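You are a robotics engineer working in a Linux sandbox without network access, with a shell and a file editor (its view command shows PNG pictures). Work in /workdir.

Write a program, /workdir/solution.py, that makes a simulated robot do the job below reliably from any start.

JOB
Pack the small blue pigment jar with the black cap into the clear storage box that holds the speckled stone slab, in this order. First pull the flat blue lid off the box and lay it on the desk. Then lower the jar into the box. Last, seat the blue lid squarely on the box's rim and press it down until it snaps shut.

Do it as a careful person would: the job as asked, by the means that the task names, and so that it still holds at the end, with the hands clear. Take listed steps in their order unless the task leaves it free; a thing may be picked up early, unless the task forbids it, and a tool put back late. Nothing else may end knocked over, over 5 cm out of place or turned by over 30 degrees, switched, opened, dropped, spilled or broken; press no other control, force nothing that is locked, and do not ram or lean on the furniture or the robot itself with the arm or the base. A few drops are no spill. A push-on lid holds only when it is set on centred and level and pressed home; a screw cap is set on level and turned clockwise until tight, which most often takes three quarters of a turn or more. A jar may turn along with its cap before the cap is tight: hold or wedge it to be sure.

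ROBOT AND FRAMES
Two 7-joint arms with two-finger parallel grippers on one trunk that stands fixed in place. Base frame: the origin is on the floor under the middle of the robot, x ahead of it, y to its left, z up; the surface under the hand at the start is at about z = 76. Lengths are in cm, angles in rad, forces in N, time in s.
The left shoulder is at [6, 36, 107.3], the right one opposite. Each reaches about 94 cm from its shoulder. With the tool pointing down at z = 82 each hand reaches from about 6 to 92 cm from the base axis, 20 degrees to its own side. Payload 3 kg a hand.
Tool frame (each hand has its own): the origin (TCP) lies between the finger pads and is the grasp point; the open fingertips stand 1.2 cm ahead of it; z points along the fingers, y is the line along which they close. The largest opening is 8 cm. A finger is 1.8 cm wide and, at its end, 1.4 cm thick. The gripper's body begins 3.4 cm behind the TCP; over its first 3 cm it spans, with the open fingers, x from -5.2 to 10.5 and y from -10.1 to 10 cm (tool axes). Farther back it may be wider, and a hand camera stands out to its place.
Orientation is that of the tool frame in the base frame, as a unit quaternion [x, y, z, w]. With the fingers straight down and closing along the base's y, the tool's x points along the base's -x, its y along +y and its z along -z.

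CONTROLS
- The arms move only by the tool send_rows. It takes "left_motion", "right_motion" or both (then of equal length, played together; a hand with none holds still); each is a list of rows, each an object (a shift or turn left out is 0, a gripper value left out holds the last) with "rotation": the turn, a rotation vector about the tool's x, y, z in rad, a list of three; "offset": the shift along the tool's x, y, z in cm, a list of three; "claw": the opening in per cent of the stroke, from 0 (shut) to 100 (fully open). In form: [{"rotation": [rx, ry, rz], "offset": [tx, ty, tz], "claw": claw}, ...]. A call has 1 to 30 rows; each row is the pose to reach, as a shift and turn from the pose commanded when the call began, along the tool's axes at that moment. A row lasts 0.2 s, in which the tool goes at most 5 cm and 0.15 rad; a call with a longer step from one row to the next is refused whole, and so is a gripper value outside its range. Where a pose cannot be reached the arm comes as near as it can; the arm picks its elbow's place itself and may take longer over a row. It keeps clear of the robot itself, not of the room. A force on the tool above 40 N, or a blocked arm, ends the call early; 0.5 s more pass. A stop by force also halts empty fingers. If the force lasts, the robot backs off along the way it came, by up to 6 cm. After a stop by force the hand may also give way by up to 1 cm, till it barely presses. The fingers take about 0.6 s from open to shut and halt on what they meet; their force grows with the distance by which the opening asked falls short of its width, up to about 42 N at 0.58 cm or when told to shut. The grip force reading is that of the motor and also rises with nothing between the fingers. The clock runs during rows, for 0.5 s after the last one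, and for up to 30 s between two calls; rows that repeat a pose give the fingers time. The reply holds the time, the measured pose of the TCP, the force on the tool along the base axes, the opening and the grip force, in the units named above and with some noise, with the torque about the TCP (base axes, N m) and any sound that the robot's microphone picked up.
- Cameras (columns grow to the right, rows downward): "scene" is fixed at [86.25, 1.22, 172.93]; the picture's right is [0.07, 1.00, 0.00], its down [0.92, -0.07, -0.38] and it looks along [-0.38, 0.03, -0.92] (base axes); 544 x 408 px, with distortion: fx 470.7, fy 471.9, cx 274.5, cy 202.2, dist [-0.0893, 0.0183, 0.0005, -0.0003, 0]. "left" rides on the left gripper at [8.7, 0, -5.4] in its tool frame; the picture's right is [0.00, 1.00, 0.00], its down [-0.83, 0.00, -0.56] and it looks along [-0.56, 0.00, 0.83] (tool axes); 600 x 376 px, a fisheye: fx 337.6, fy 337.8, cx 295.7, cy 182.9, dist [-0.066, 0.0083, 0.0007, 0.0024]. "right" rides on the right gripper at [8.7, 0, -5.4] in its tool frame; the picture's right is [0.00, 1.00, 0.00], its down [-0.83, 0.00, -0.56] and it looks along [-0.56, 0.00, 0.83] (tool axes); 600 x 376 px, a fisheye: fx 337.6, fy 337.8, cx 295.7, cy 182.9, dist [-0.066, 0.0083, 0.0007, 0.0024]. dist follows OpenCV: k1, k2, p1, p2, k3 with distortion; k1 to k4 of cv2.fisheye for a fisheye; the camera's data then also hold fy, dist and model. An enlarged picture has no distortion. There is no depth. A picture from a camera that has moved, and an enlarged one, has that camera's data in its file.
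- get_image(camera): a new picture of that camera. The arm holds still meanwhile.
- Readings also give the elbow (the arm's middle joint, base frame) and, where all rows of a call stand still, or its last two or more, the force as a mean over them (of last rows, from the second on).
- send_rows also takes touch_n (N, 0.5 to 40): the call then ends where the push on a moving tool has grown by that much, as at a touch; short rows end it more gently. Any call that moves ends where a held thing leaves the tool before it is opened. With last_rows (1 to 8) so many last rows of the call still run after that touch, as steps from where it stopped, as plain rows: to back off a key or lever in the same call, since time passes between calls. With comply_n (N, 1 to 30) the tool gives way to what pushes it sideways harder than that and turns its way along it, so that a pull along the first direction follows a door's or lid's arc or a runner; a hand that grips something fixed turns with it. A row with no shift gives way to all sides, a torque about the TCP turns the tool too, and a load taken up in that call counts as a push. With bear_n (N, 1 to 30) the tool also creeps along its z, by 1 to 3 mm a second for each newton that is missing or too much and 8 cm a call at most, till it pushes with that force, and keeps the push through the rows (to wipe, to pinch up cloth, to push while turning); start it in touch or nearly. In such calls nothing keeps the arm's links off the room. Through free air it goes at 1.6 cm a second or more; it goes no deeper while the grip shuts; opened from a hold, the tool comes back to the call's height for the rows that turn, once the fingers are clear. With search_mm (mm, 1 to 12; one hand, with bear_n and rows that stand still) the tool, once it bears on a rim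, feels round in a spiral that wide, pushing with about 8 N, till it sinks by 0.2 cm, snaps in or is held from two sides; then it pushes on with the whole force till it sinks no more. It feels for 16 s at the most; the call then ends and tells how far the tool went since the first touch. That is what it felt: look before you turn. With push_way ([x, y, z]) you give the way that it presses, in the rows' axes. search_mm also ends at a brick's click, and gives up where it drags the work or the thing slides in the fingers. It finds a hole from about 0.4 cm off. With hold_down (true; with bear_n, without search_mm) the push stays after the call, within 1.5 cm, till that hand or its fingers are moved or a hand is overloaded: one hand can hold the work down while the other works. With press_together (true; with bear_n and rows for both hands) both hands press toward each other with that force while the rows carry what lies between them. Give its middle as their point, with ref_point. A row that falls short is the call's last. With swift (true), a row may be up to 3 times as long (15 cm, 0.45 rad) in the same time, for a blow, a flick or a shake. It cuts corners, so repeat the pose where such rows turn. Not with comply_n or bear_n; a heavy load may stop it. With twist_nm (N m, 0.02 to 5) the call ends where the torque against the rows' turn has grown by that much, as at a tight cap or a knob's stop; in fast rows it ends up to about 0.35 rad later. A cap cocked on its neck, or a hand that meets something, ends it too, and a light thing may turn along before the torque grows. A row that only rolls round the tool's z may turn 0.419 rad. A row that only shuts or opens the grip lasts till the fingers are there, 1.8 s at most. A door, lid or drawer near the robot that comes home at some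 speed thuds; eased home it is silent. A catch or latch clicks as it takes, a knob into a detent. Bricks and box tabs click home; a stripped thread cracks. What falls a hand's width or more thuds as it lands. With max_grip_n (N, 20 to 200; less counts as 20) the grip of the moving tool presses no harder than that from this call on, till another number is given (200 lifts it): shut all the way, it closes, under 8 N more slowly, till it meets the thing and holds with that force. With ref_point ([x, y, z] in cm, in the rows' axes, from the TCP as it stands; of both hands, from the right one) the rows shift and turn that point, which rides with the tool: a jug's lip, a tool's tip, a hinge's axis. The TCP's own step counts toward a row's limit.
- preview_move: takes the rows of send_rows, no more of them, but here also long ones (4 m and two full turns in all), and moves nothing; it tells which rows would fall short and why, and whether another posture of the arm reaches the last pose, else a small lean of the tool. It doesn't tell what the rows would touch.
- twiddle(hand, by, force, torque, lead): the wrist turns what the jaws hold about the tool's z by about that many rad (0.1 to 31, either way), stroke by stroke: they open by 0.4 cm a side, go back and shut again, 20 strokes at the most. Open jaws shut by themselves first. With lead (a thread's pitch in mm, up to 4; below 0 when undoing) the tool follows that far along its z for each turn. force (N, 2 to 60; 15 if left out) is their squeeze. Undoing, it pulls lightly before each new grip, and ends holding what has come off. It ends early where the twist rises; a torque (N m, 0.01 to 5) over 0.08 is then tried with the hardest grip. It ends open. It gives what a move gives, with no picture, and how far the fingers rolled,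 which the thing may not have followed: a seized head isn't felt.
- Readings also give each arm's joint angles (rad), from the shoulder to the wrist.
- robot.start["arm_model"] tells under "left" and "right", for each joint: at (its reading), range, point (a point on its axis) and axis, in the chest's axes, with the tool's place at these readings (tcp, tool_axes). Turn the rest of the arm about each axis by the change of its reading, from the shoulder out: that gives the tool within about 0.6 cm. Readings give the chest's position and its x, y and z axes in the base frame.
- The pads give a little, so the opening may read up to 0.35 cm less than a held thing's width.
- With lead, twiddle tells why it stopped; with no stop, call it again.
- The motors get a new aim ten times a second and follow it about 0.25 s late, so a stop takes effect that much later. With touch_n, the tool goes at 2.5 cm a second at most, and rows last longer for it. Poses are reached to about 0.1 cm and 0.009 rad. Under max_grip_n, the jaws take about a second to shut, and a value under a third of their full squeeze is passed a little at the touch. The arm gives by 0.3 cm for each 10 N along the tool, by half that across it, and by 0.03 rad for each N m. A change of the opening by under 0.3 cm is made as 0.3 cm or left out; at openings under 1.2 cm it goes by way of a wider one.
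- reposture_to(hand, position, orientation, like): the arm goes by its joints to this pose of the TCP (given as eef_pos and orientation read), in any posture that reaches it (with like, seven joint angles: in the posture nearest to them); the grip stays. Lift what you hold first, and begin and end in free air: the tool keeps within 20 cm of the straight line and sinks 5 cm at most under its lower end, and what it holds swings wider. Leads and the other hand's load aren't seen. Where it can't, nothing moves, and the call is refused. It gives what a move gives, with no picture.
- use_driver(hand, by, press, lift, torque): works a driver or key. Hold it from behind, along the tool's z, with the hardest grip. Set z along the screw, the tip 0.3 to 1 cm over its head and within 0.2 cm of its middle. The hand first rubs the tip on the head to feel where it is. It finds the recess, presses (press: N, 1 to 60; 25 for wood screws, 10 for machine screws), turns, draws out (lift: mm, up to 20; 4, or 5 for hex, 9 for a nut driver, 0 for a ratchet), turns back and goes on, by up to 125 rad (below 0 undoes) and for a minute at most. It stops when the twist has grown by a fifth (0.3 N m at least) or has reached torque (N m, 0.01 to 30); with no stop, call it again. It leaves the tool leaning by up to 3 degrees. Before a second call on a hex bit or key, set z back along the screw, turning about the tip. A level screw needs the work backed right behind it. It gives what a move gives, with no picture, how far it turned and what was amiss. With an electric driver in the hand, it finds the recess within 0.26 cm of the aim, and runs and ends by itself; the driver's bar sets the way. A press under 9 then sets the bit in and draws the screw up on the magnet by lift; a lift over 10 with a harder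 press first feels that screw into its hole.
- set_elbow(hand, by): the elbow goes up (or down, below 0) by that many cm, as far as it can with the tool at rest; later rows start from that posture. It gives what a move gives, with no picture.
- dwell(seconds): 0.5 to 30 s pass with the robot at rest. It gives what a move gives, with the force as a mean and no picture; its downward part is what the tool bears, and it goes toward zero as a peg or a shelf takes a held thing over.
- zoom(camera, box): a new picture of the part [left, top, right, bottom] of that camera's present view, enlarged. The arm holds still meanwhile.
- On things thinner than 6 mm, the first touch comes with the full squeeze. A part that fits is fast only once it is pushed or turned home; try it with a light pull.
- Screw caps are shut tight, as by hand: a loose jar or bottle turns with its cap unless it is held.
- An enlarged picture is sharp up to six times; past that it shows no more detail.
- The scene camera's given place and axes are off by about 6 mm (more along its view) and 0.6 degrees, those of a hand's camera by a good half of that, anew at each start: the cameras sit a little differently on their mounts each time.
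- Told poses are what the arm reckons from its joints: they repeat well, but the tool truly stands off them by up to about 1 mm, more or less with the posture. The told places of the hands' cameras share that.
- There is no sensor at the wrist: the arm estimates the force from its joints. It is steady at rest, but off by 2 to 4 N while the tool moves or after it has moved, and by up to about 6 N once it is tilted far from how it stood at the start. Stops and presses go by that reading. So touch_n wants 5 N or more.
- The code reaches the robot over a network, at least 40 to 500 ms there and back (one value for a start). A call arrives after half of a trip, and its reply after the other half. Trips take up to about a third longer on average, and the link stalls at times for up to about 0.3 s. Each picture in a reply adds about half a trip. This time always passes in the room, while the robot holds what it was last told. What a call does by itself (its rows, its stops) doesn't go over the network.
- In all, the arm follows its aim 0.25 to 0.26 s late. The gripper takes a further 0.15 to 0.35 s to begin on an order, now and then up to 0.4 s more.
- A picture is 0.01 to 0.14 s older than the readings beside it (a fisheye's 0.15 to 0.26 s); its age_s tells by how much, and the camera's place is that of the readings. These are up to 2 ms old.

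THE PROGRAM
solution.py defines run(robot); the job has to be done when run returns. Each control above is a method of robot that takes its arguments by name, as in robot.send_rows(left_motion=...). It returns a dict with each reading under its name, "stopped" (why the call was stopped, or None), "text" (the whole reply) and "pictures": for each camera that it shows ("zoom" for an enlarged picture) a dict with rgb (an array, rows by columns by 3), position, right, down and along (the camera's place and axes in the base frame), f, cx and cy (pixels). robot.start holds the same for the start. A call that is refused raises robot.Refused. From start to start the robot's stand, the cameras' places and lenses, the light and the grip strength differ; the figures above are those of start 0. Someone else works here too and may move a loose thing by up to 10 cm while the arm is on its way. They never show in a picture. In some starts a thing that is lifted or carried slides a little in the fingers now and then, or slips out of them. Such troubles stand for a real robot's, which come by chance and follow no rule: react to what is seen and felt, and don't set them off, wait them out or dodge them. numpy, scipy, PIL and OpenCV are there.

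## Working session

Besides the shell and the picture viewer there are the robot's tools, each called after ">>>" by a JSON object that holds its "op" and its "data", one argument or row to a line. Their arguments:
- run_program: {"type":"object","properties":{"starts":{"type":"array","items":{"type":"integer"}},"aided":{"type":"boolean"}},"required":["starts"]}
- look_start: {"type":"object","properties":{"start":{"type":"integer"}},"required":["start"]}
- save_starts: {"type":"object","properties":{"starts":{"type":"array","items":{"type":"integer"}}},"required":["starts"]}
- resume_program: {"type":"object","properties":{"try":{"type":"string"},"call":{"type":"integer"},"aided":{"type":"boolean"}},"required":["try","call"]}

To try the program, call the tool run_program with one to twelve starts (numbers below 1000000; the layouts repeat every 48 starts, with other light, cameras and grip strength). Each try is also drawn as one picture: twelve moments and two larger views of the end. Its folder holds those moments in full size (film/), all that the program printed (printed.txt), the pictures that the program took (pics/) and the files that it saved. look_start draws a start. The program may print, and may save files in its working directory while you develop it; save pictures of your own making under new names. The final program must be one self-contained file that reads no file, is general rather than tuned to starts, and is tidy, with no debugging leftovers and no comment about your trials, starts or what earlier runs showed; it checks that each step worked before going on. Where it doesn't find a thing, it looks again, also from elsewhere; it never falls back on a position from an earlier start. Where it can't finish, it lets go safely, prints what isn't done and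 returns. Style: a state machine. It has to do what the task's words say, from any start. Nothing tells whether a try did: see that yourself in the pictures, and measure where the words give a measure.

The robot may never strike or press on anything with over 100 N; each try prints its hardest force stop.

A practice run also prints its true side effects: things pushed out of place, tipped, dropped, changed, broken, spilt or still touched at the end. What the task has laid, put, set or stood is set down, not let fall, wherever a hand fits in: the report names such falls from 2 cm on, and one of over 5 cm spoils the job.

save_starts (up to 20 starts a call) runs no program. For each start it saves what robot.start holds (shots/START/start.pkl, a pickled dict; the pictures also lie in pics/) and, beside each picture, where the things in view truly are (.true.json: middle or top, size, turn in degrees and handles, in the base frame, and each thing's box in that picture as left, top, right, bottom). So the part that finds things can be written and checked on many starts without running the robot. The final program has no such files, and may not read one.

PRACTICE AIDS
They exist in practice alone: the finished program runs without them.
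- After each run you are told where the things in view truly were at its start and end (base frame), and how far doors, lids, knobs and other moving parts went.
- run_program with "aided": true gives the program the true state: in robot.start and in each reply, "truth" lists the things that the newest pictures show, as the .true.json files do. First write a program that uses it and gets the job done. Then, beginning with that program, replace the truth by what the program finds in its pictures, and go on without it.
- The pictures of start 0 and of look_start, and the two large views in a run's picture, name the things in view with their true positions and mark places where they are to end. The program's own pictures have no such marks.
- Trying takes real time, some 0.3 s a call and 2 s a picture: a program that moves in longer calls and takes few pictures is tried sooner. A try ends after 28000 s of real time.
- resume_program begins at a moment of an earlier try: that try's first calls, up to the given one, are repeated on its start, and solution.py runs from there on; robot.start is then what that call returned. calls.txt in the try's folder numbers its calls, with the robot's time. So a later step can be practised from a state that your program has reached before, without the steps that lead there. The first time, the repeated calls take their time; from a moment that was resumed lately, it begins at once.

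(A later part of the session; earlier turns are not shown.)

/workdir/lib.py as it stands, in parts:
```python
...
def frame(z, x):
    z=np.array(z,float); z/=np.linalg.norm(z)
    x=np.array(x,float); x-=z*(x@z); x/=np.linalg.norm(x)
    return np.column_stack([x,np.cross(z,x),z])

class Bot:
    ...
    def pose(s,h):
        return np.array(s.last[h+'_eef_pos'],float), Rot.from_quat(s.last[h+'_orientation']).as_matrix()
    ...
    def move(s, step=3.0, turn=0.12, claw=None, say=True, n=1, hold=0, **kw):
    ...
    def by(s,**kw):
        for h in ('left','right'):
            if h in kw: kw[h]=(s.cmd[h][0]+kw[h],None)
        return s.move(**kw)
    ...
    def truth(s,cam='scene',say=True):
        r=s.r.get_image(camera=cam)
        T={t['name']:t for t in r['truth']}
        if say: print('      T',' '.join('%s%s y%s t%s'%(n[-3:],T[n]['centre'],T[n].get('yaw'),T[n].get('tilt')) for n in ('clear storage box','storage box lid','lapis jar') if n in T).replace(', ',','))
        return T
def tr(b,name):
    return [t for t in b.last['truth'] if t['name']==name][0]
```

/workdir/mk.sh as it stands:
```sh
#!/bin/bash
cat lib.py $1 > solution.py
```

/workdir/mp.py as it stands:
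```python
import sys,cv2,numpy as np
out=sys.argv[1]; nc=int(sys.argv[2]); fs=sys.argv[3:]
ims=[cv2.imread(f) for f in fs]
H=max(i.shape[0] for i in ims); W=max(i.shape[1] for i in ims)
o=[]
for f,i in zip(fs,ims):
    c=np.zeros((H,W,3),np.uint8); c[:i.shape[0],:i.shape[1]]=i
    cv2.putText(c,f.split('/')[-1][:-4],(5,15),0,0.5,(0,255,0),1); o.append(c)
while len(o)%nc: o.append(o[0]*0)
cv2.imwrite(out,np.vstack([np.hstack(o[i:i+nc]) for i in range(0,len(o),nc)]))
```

>>> {"op": "run_program", "data": {
  "starts": [0],
  "aided": true
}}

```text
start 0: the program ran to its end; ended at 30 s after 23 calls; force stops 0; side effects: none; picture: runs/009_start0/film.png
truly, at the start (base frame, cm): clear storage box middle [65.0, 0.0, 81.6], turned -90.0 degrees; lapis jar middle [68.0, 25.0, 79.7], turned -90.0 degrees; storage box lid middle [65.0, 0.0, 87.9], turned -90.0 degrees; ink slab middle [65.0, 0.0, 77.0], turned 0.0 degrees
truly, at the end (base frame, cm): clear storage box middle [65.0, 0.0, 81.6], turned -90.0 degrees; lapis jar middle [68.0, 25.0, 79.7], turned -90.0 degrees; storage box lid middle [65.0, 0.0, 87.9], turned -90.0 degrees; ink slab middle [65.0, 0.0, 77.0], turned 0.0 degrees; certificate middle [83.2, 13.0, 76.0], turned -92.0 degrees; leaflet middle [83.2, -4.0, 76.0], its own corners [[78.0, 3.5, 76.0], [77.9, -11.5, 76.0], [88.4, -11.5, 76.0], [88.4, 3.5, 76.0]], 100% lying open; padded envelope middle [83.4, -22.0, 76.4], turned -87.0 degrees; desk stamp drawer middle [74.1, 26.6, 65.0], slid to 0.0 (shut 0.0, open 36.0); price list middle [83.2, 30.0, 76.0], its own corners [[77.7, 37.3, 76.0], [78.2, 22.3, 76.0], [88.7, 22.7, 76.0], [88.2, 37.7, 76.0]], 100% lying open; tare key middle [92.3, 16.5, 78.9], slid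 to -0.0 (shut 0.0, open 0.3); ink pad middle [83.0, -37.0, 76.7], turned -90.0 degrees; letter scale switch middle [92.1, 28.3, 79.3], slid to 0.0 (shut 0.0, open 1.4); desk card drawer middle [74.1, -38.6, 65.0], slid to 0.0 (shut 0.0, open 36.0); hole punch lever middle [99.6, 3.0, 82.6], turned to -0.0 degrees (shut 0.0, open 20.0); hole punch middle [99.3, 3.0, 78.5], turned -90.0 degrees; adder plus key middle [93.9, 37.5, 79.5], slid to -0.0 (shut 0.0, open 0.3)
truly, parts that move: tare key slides from 0 (shut) to 3 (open) mm: -0 at the start, -0 to -0 on the way, -0 at the end; letter scale switch slides from 0 (shut) to 14 (open) mm: 0 at the start, 0 to 0 on the way, 0 at the end; desk stamp drawer slides from 0 (shut) to 360 (open) mm: 0 at the start, 0 to 0 on the way, 0 at the end; adder plus key slides from 0 (shut) to 3 (open) mm: -0 at the start, -0 to -0 on the way, -0 at the end; seal embosser lever turns from 0 (shut) to 20 (open) degrees: -0 at the start, -0 to -0 on the way, -0 at the end; hole punch lever turns from 0 (shut) to 20 (open) degrees: -0 at the start, -0 to -0 on the way, -0 at the end; desk card drawer slides from 0 (shut) to 360 (open) mm: 0 at the start, 0 to 0 on the way, 0 at the end
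.1] g7.99 R [64.93,-10.47,86.38] F[0.0,-1.5,-2.3] M[0.57,0.0,0.28] g7.99
      T box[65.0,0.0,81.6] y-90.0 t0 lid[65.0,0.0,87.9] y-90.0 t0 jar[68.0,25.0,79.7] y-90.0 t0
t10.2  L [64.96,10.43,86.35] F[0.7,0.5,-0.4] M[-0.04,0.32,0.01] g7.99 R [64.98,-10.38,86.38] F[-0.1,-1.5,-2.5] M[0.6,-0.09,0.28] g7.99
t11.5  L [64.94,10.31,86.35] F[0.9,0.1,-0.4] M[0.07,0.32,-0.04] g7.99 R [64.99,-10.25,86.37] F[0.2,-1.7,-2.6] M[0.65,-0.12,0.34] g7.99
t12.7  L [64.95,10.23,86.33] F[1.3,0.8,-0.4] M[-0.01,0.27,-0.07] g7.99 R [65.0,-10.22,86.37] F[-0.1,-3.8,-2.5] M[0.65,-0.07,0.3] g7.99
t14.0  L [64.95,10.21,86.34] F[1.3,2.6,-0.5] M[0.0,0.27,-0.16] g7.99 R [65.03,-10.22,86.41] F[-0.4,-5.8,-2.6] M[0.64,-0.02,0.31] g7.99
t15.3  L [65.02,10.2,86.36] F[1.0,6.3,-1.2] M[-0.04,0.29,-0.19] g7.99 R [65.01,-10.22,86.42] F[-0.4,-7.8,-2.6] M[0.63,-0.04,0.33] g7.99
      T box[65.0,0.0,81.6] y-90.0 t0 lid[65.0,0.0,87.9] y-90.0 t0 jar[68.0,25.0,79.7] y-90.0 t0
t16.9  L [65.05,10.2,86.27] F[0.9,6.5,-0.4] M[-0.02,0.24,-0.19] g7.99 R [65.03,-10.2,86.32] F[-0.1,-7.5,-2.4] M[0.54,0.01,0.28] g7.99
t18.1  L [64.99,10.21,86.1] F[0.5,6.7,0.1] M[-0.04,0.2,-0.19] g7.99 R [65.05,-10.2,86.14] F[0.1,-7.2,-1.7] M[0.41,0.17,0.36] g7.99
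t19.4  L [65.04,10.2,85.98] F[0.9,7.8,-0.6] M[-0.12,0.25,-0.18] g7.99 R [65.03,-10.19,86.03] F[-0.1,-7.3,-1.4] M[0.33,0.15,0.32] g7.99
t20.7  L [64.98,10.2,85.8] F[1.1,6.3,-0.8] M[0.05,0.3,-0.2] g7.99 R [65.07,-10.18,85.87] F[-0.7,-7.1,-1.1] M[0.33,-0.12,0.38] g7.99
t22.0  L [65.05,10.17,85.67] F[0.9,6.4,-0.3] M[0.07,0.18,-0.24] g7.99 R [65.01,-10.18,85.71] F[-0.7,-6.8,-0.8] M[0.37,0.0,0.2] g7.99
t23.3  L [65.04,10.18,85.45] F[0.7,4.8,-0.6] M[0.06,0.23,-0.11] g7.99 R [64.97,-10.15,85.52] F[-0.3,-6.5,-0.5] M[0.27,0.07,0.31] g7.99
t24.6  L [65.0,10.15,85.36] F[1.4,5.2,-1.0] M[0.04,0.27,-0.22] g7.99 R [65.03,-10.17,85.37] F[-0.1,-6.6,-0.4] M[0.37,0.08,0.27] g7.99
t25.8  L [65.0,10.16,85.19] F[0.8,5.6,-1.1] M[0.04,0.19,-0.2] g7.99 R [65.01,-10.15,85.17] F[0.2,-6.5,-0.4] M[0.4,0.1,0.22] g7.99
t27.1  L [64.98,10.17,85.03] F[1.7,6.3,0.1] M[0.12,0.21,-0.32] g7.99 R [65.04,-10.13,85.03] F[0.7,-6.4,-0.7] M[0.32,0.09,0.41] g7.99
t28.4  L [65.04,10.16,84.92] F[2.0,6.0,-0.7] M[-0.02,0.26,-0.32] g7.99 R [65.0,-10.16,84.92] F[0.9,-6.2,-0.5] M[0.36,0.03,0.33] g7.99
      T box[65.0,0.0,81.6] y-90.0 t0 lid[65.0,0.0,87.9] y-90.0 t0 jar[68.0,25.0,79.7] y-90.0 t0
t29.9  L [64.98,12.85,84.9] F[1.1,-0.7,-1.1] M[-0.06,0.15,0.0] g7.99 R [64.98,-12.81,84.94] F[0.2,0.0,-1.3] M[0.31,0.12,0.23] g7.99
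```

```bash
cd /workdir; cat > e7.py <<'E'

def proj(p,P):
    d=np.array(P,float)-p['position']; v=np.array([d@p['right'],d@p['down'],d@p['along']])
    K=np.array([[p['f'],0,p['cx']],[0,p.get('fy',p['f']),p['cy']],[0,0,1]])
    return cv2.fisheye.projectPoints(v.reshape(1,1,3),np.zeros(3),np.zeros(3),K,np.array(p['dist']))[0].ravel()
def run(robot):
    b=Bot(robot)
    RR=frame([0,np.cos(0.2),np.sin(0.2)*0],[0,0,1])
    # right camera looks level along +y
    a=np.arcsin(0.56)
    RR=frame([0,np.cos(a),-np.sin(a)],[0,0,-1])
    b.move(right=([60,-22,110],frame([0,0,-1],[0,-1,0])),left=([60,18,112],frame([0,0,-1],[0,1,0])))
    b.move(right=([60,-14,108],RR),claw=100)
    p=robot.get_image(camera='right')['pictures']['right']; print(p['position'],p['along'])
    z=p['position'][2]
    for R,dx in ((frame([0,0,-1],[0,1,0]),0),(frame([0,0,-1],[-1,1,0]),0),(frame([0,-1,0],[0,0,1]),0)):
        b.move(left=([60,8,z-1],R),claw=40)
        p=robot.get_image(camera='right')['pictures']['right']
        u,v=proj(p,b.pose('left')[0])
        robot.zoom(camera='right',box=[int(u-50),int(v-60),int(u+50),int(v+40)])
    b.move(left=([60,20,z+5],frame([0,0,-1],[-1,0,0])),claw=40)
    b.move(left=([60,10,z-1],frame([0,0,-1],[-1,0,0])),claw=100)
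    p=robot.get_image(camera='right')['pictures']['right']
    u,v=proj(p,b.pose('left')[0])
    robot.zoom(camera='right',box=[int(u-50),int(v-60),int(u+50),int(v+40)])
E
./mk.sh e7.py
```

```text
(no output)
```

>>> {"op": "run_program", "data": {
  "starts": [0],
  "aided": true
}}

```text
start 0: the program ran to its end; ended at 24 s after 16 calls; force stops 0; side effects: none; picture: runs/010_start0/film.png
truly, at the start (base frame, cm): clear storage box middle [65.0, 0.0, 81.6], turned -90.0 degrees; lapis jar middle [68.0, 25.0, 79.7], turned -90.0 degrees; storage box lid middle [65.0, 0.0, 87.9], turned -90.0 degrees; ink slab middle [65.0, 0.0, 77.0], turned 0.0 degrees
truly, at the end (base frame, cm): clear storage box middle [65.0, 0.0, 81.6], turned -90.0 degrees; lapis jar middle [68.0, 25.0, 79.7], turned -90.0 degrees; storage box lid middle [65.0, 0.0, 87.9], turned -90.0 degrees; ink slab middle [65.0, 0.0, 77.0], turned 0.0 degrees; certificate middle [83.2, 13.0, 76.0], turned -92.0 degrees; leaflet middle [83.2, -4.0, 76.0], its own corners [[78.0, 3.5, 76.0], [77.9, -11.5, 76.0], [88.4, -11.5, 76.0], [88.4, 3.5, 76.0]], 100% lying open; padded envelope middle [83.4, -22.0, 76.4], turned -87.0 degrees; price list middle [83.2, 30.0, 76.0], its own corners [[77.7, 37.3, 76.0], [78.2, 22.3, 76.0], [88.7, 22.7, 76.0], [88.2, 37.7, 76.0]], 100% lying open; tare key middle [92.3, 16.5, 78.9], slid to -0.0 (shut 0.0, open 0.3); desk stamp drawer middle [74.1, 26.6, 65.0], slid to 0.0 (shut 0.0, open 36.0); letter scale switch middle [92.1, 28.3, 79.3], slid to 0.0 (shut 0.0, open 1.4); hole punch lever middle [99.6, 3.0, 82.6], turned to -0.0 degrees (shut 0.0, open 20.0)
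truly, parts that move: tare key slides from 0 (shut) to 3 (open) mm: -0 at the start, -0 to -0 on the way, -0 at the end; desk stamp drawer slides from 0 (shut) to 360 (open) mm: 0 at the start, 0 to 0 on the way, 0 at the end; letter scale switch slides from 0 (shut) to 14 (open) mm: 0 at the start, 0 to 0 on the way, 0 at the end; hole punch lever turns from 0 (shut) to 20 (open) degrees: -0 at the start, -0 to -0 on the way, -0 at the end
t3.4  L [60.03,17.98,112.06] F[-0.8,0.2,1.0] M[0.04,0.0,-0.09] g7.99 R [59.96,-21.99,109.96] F[0.7,-1.2,-0.3] M[0.31,0.01,0.09] g7.99
t5.9  L [60.02,18.02,112.06] F[-1.2,-0.5,1.8] M[0.1,-0.12,-0.04] g7.99 R [60.03,-13.97,108.1] F[0.4,-0.9,-2.5] M[0.65,0.05,0.16] g7.99
[ 60.01 -23.28 103.77] [0.0016 1.     0.0021]
t7.9  L [59.98,8.01,102.72] F[-0.2,0.0,1.8] M[0.01,-0.07,-0.03] g3.17 R [60.01,-13.95,108.07] F[0.2,-0.6,-2.8] M[0.58,0.07,0.11] g7.99
t10.5  L [59.98,8.04,102.72] F[-0.5,0.7,-0.4] M[-0.1,0.11,-0.06] g3.17 R [60.03,-13.97,108.06] F[0.2,-0.4,-2.8] M[0.56,0.02,0.13] g7.99
t16.1  L [60.01,8.09,102.73] F[0.5,2.2,-2.7] M[-0.28,0.13,0.02] g3.17 R [60.04,-13.97,108.05] F[0.0,-0.7,-2.1] M[0.45,-0.02,0.12] g7.99
t21.0  L [60.05,19.99,108.73] F[0.7,-0.2,-0.1] M[0.17,0.19,-0.14] g3.17 R [60.06,-13.99,108.04] F[-0.1,-0.2,-1.4] M[0.33,0.02,0.08] g7.99
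t23.0  L [60.0,10.02,102.71] F[0.3,-0.7,0.7] M[0.18,0.19,-0.02] g7.95 R [60.04,-14.0,108.07] F[-0.3,0.4,-0.9] M[0.17,0.05,0.23] g7.99
```

```bash
cd /workdir; python mp.py pics/a.png 2 $(ls -d runs/* | tail -1)/pics/*zoom.png; ls $(ls -d runs/* | tail -1)/pics
```

```text
000_left.json
000_left.png
000_right.json
000_right.png
000_scene.json
000_scene.png
004_right.json
004_right.png
006_right.json
006_right.png
007_zoom.json
007_zoom.png
009_right.json
009_right.png
010_zoom.json
010_zoom.png
014_right.json
014_right.png
015_zoom.json
015_zoom.png
019_right.json
019_right.png
020_zoom.json
020_zoom.png
```

View /workdir/pics/a.png

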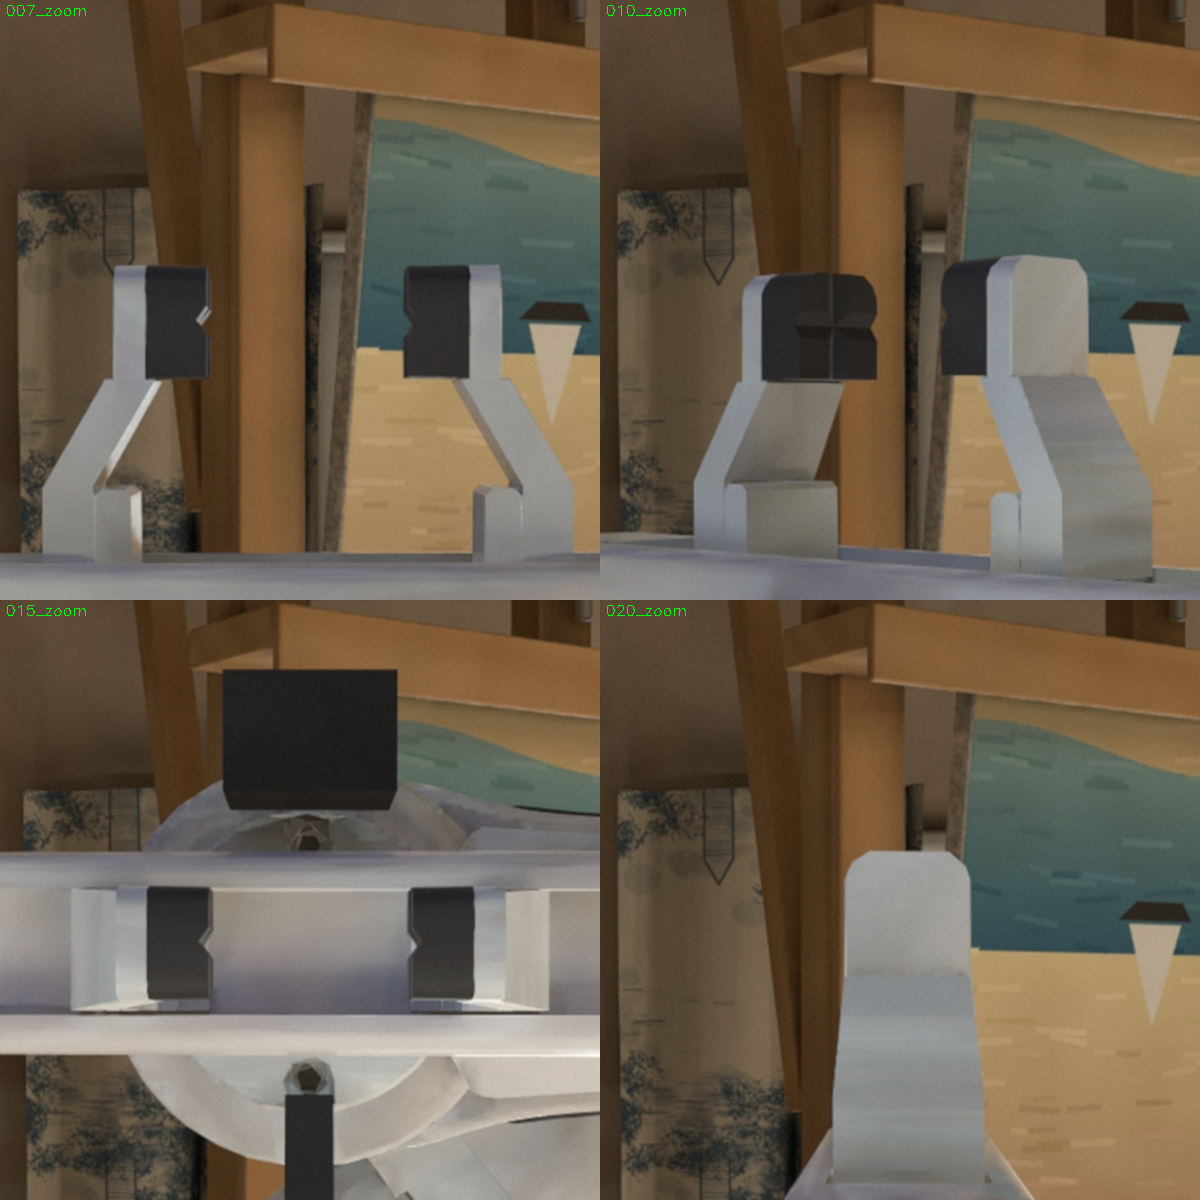

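```bash
cd /workdir; cat > e8.py <<'E'

def run(robot):
    b=Bot(robot)
    c=np.array(tr(b,'storage box lid')['centre'])
    RL=frame([0,0,-1],[0,1,0])
    RR=frame([0,1,0],[0,0,1])
    b.move(right=(c+[0,-22,14],frame([0,0.7,-0.7],[-1,0,0])),left=(c+[0,12,6],RL),say=False)
    b.move(right=(c+[0,-15,3],RR),left=(c+[0,11,0.4],RL),say=False)
    b.move(left=(c+[0,10.2,0.4],RL),say=False)
    for deg in (0,15):
        a=np.radians(deg); RR=frame([0,np.cos(a),-np.sin(a)],[0,0,1])
        y=8.7+1.2*np.cos(a)+0.9*np.sin(a)
        print('tilt',deg)
        b.move(right=(c+[0,-12,-2],RR),hold=2)
        b.move(right=(c+[0,-y+0.45,-2],RR),left=(c+[0,9.95,0.4],RL),hold=2,step=0.5)
        for i in range(4):
            b.by(right=[0,0,-0.3],hold=2)
        b.move(right=(c+[0,-13,-2],RR),left=(c+[0,10.2,0.4],RL),hold=2,step=0.5)
        b.truth('right')
    b.move(left=(c+[0,12,8],RL),say=False)
    T=b.truth('right'); c=np.array(T['storage box lid']['centre'])
    d=np.array([1,1,0])/2**.5
    RR=frame(d,[0,0,1])
    corner=c+[-10.95,-8.7,-3]
    b.move(right=(c+[-5,-17,-3],None),say=False)
    b.move(right=(corner-6*d,RR))
    b.move(right=(corner+0.8*d,RR),hold=2)
    b.truth('right')
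    b.move(right=(None,None),claw=0,hold=8)
    b.truth('right')
    b.move(right=(None,None),claw=0,hold=8)
    for i in range(3):
        b.by(right=[0,0,-0.3],hold=2)
    b.truth('right')
E
./mk.sh e8.py
```

```text
(no output)
```

>>> {"op": "run_program", "data": {
  "starts": [0],
  "aided": true
}}

```text
start 0: the program ran to its end; ended at 47 s after 32 calls; force stops 0; side effects: none; picture: runs/011_start0/film.png
truly, at the start (base frame, cm): clear storage box middle [65.0, 0.0, 81.6], turned -90.0 degrees; lapis jar middle [68.0, 25.0, 79.7], turned -90.0 degrees; storage box lid middle [65.0, 0.0, 87.9], turned -90.0 degrees; ink slab middle [65.0, 0.0, 77.0], turned 0.0 degrees
truly, at the end (base frame, cm): clear storage box middle [66.6, 1.4, 81.6], turned -91.0 degrees; lapis jar middle [68.0, 25.0, 79.7], turned -90.0 degrees; storage box lid middle [66.6, 1.4, 87.9], turned -91.0 degrees; ink slab middle [66.4, 1.4, 77.0], turned -1.0 degrees; certificate middle [83.2, 13.0, 76.0], turned -92.0 degrees; leaflet middle [83.2, -4.0, 76.0], its own corners [[78.0, 3.5, 76.0], [77.9, -11.5, 76.0], [88.4, -11.5, 76.0], [88.4, 3.5, 76.0]], 100% lying open; price list middle [83.2, 30.0, 76.0], its own corners [[77.7, 37.3, 76.0], [78.2, 22.3, 76.0], [88.7, 22.7, 76.0], [88.2, 37.7, 76.0]], 100% lying open; tare key middle [92.3, 16.5, 78.9], slid to -0.0 (shut 0.0, open 0.3); padded envelope middle [83.4, -22.0, 76.4], turned -87.0 degrees; desk stamp drawer middle [74.1, 26.6, 65.0], slid to 0.0 (shut 0.0, open 36.0); letter scale switch middle [92.1, 28.3, 79.3], slid to 0.0 (shut 0.0, open 1.4); hole punch lever middle [99.6, 3.0, 82.6], turned to -0.0 degrees (shut 0.0, open 20.0); hole punch middle [99.3, 3.0, 78.5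], turned -90.0 degrees; desk card drawer middle [74.1, -38.6, 65.0], slid to 0.0 (shut 0.0, open 36.0); ink pad middle [83.0, -37.0, 76.7], turned -90.0 degrees; adder plus key middle [93.9, 37.5, 79.5], slid to -0.0 (shut 0.0, open 0.3)
truly, parts that move: tare key slides from 0 (shut) to 3 (open) mm: -0 at the start, -0 to -0 on the way, -0 at the end; desk stamp drawer slides from 0 (shut) to 360 (open) mm: 0 at the start, 0 to 0 on the way, 0 at the end; letter scale switch slides from 0 (shut) to 14 (open) mm: 0 at the start, 0 to 0 on the way, 0 at the end; hole punch lever turns from 0 (shut) to 20 (open) degrees: -0 at the start, -0 to -0 on the way, -0 at the end; adder plus key slides from 0 (shut) to 3 (open) mm: -0 at the start, -0 to -0 on the way, -0 at the end; desk card drawer slides from 0 (shut) to 360 (open) mm: 0 at the start, 0 to 0 on the way, 0 at the end; seal embosser lever turns from 0 (shut) to 20 (open) degrees: -0 at the start, -0 to -0 on the way, -0 at the end
.0,79.7] y-90.0 t0
tilt 15
t21.5  L [65.0,10.23,88.28] F[-0.2,0.2,0.3] M[-0.09,0.11,-0.06] g7.99 R [64.98,-12.01,85.91] F[0.8,0.5,-2.3] M[0.51,0.05,0.1] g7.99
t23.6  L [65.01,10.21,88.27] F[-0.5,5.5,0.7] M[-0.11,0.13,-0.15] g7.99 R [65.06,-10.08,85.89] F[-1.5,-9.7,-1.2] M[0.65,-0.04,0.53] g7.99
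t24.9  L [65.01,10.21,88.27] F[-0.5,5.4,0.8] M[-0.09,0.15,-0.16] g7.99 R [65.09,-10.08,85.8] F[-1.5,-10.1,3.8] M[0.59,0.13,0.52] g7.99
t26.1  L [65.02,10.24,88.26] F[0.2,6.0,1.0] M[-0.14,0.17,-0.18] g7.99 R [65.11,-10.04,85.47] F[0.1,-9.8,3.8] M[0.68,0.2,0.57] g7.99
t27.4  L [65.02,10.24,88.26] F[0.1,6.2,1.0] M[-0.14,0.16,-0.19] g7.99 R [65.08,-10.03,85.14] F[0.2,-7.6,3.4] M[0.57,0.13,0.48] g7.99
t28.7  L [65.02,10.24,88.26] F[-0.1,6.0,0.8] M[-0.12,0.12,-0.19] g7.99 R [65.08,-10.01,84.85] F[0.1,-8.2,3.7] M[0.64,0.06,0.27] g7.99
t31.4  L [65.01,10.19,88.26] F[0.1,0.9,0.3] M[-0.11,0.1,-0.09] g7.99 R [64.95,-12.98,85.91] F[1.3,2.4,-3.8] M[0.64,0.11,0.22] g7.99
      T box[65.0,0.0,81.6] y-90.0 t0 lid[65.0,0.0,87.9] y-90.0 t0 jar[68.0,25.0,79.7] y-90.0 t0
      T box[65.0,0.0,81.6] y-90.0 t0 lid[65.0,0.0,87.9] y-90.0 t0 jar[68.0,25.0,79.7] y-90.0 t0
t36.6  L [64.96,12.03,95.87] F[-0.5,-0.1,0.5] M[0.2,0.07,-0.04] g7.99 R [49.83,-12.97,84.87] F[-0.3,-0.1,-3.6] M[0.63,-0.32,0.27] g7.99
t38.3  L [64.97,12.04,95.87] F[-0.1,-0.2,0.6] M[0.06,0.04,-0.11] g7.99 R [54.61,-8.08,84.91] F[-1.2,-0.9,-3.4] M[0.56,-0.19,0.31] g7.99
      T box[65.0,0.0,81.6] y-90.0 t0 lid[65.0,0.0,87.9] y-90.0 t0 jar[68.0,25.0,79.7] y-90.0 t0
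t40.2  L [64.96,12.03,95.87] F[0.1,-0.2,0.6] M[0.06,0.05,-0.11] g7.99 R [54.63,-8.06,84.88] F[-0.3,0.2,-3.1] M[0.54,-0.17,0.33] g0.00
    >> ['stopped in row 1 (right hand): the held thing left the tool; the commanded pose is now the measured one']
      T box[66.6,1.4,81.6] y-91.0 t0 lid[66.6,1.4,87.9] y-91.0 t0 jar[68.0,25.0,79.7] y-90.0 t0
t42.9  L [64.97,12.03,95.87] F[0.0,-0.2,0.7] M[0.07,0.05,-0.12] g7.99 R [54.62,-8.08,84.87] F[-0.4,0.3,-3.1] M[0.52,-0.14,0.33] g0.00
t44.2  L [64.97,12.03,95.87] F[0.0,-0.2,0.6] M[0.08,0.04,-0.11] g7.99 R [54.6,-8.06,84.64] F[-0.5,0.2,-2.8] M[0.52,-0.03,0.25] g0.00
t45.5  L [64.97,12.03,95.87] F[-0.2,-0.6,0.6] M[0.09,0.06,-0.11] g7.99 R [54.64,-8.08,84.31] F[-0.2,0.4,-2.9] M[0.54,-0.18,0.25] g0.00
t46.8  L [64.97,12.03,95.87] F[0.2,-0.5,0.4] M[0.09,0.09,-0.12] g7.99 R [54.62,-8.06,84.03] F[-0.1,-0.3,-2.5] M[0.53,-0.16,0.34] g0.00
      T box[66.6,1.4,81.6] y-91.0 t0 lid[66.6,1.4,87.9] y-91.0 t0 jar[68.0,25.0,79.7] y-90.0 t0
```

```bash
cd /workdir; cat $(ls -d runs/* | tail -1)/printed.txt | cut -c1-330 | head -10
```

```text
tilt 0
t9.5  L [64.98,10.26,88.27] F[-0.5,0.0,-0.2] M[-0.02,0.05,-0.14] g7.99 R [64.97,-11.99,85.87] F[0.2,-0.7,-3.1] M[0.67,0.0,0.28] g7.99
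t11.8  L [65.0,10.2,88.26] F[-0.9,5.0,0.6] M[-0.08,0.08,-0.22] g7.99 R [65.04,-9.92,85.9] F[-1.3,-12.1,-2.7] M[0.83,0.07,0.56] g7.99
t13.0  L [65.0,10.21,88.26] F[-0.5,5.4,0.3] M[-0.09,0.03,-0.21] g7.99 R [65.09,-9.9,85.85] F[-2.1,-12.8,3.2] M[0.97,-0.01,0.53] g7.99
t14.3  L [65.0,10.23,88.26] F[-0.5,5.7,0.4] M[-0.1,0.1,-0.2] g7.99 R [65.13,-9.89,85.51] F[0.3,-11.7,4.1] M[0.79,0.15,0.47] g7.99
t15.6  L [65.0,10.23,88.26] F[-0.7,5.7,0.5] M[-0.09,0.1,-0.18] g7.99 R [65.09,-9.87,85.15] F[0.5,-9.6,3.0] M[0.71,0.15,0.44] g7.99
t16.9  L [65.0,10.23,88.26] F[-0.6,5.6,0.6] M[-0.09,0.14,-0.19] g7.99 R [65.07,-9.85,84.86] F[0.3,-9.8,2.9] M[0.66,0.01,0.38] g7.99
t19.6  L [64.99,10.22,88.26] F[-0.4,0.4,-0.2] M[-0.1,0.09,-0.1] g7.99 R [64.96,-13.02,85.87] F[-0.3,1.3,-3.6] M[0.65,0.15,0.1] g7.99
      T box[65.0,0.0,81.6] y-90.0 t0 lid[65.0,0.0,87.9] y-90.0 t0 jar[68.0,25.0,79.7] y-90.0 t0
tilt 15
```

```bash
cd /workdir; cat > e9.py <<'E'

def run(robot):
    b=Bot(robot)
    c=np.array(tr(b,'storage box lid')['centre'])
    RL=frame([0,0,-1],[0,1,0]); RR=frame([0,0,-1],[0,-1,0])
    b.move(left=(c+[0,13,10],RL), right=(c+[0,-13,10],RR),say=False)
    c=np.array(b.truth('right',say=False)['storage box lid']['centre'])
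    b.move(left=(c+[0,11,0.4],RL), right=(c+[0,-11,0.4],RR),say=False)
    b.move(left=(c+[0,9.8,0.4],RL), right=(c+[0,-9.8,0.4],RR),step=0.3,hold=2)
    b.by(left=[0,0,1.2],right=[0,0,1.2],step=0.1,hold=5)
    b.truth('right')
    b.by(left=[0,0,-1.2],right=[0,0,-1.2],step=0.3,say=False)
    b.by(left=[0,2,0],right=[0,-2,0],step=0.5,say=False)
E
./mk.sh e9.py
```

```text
(no output)
```

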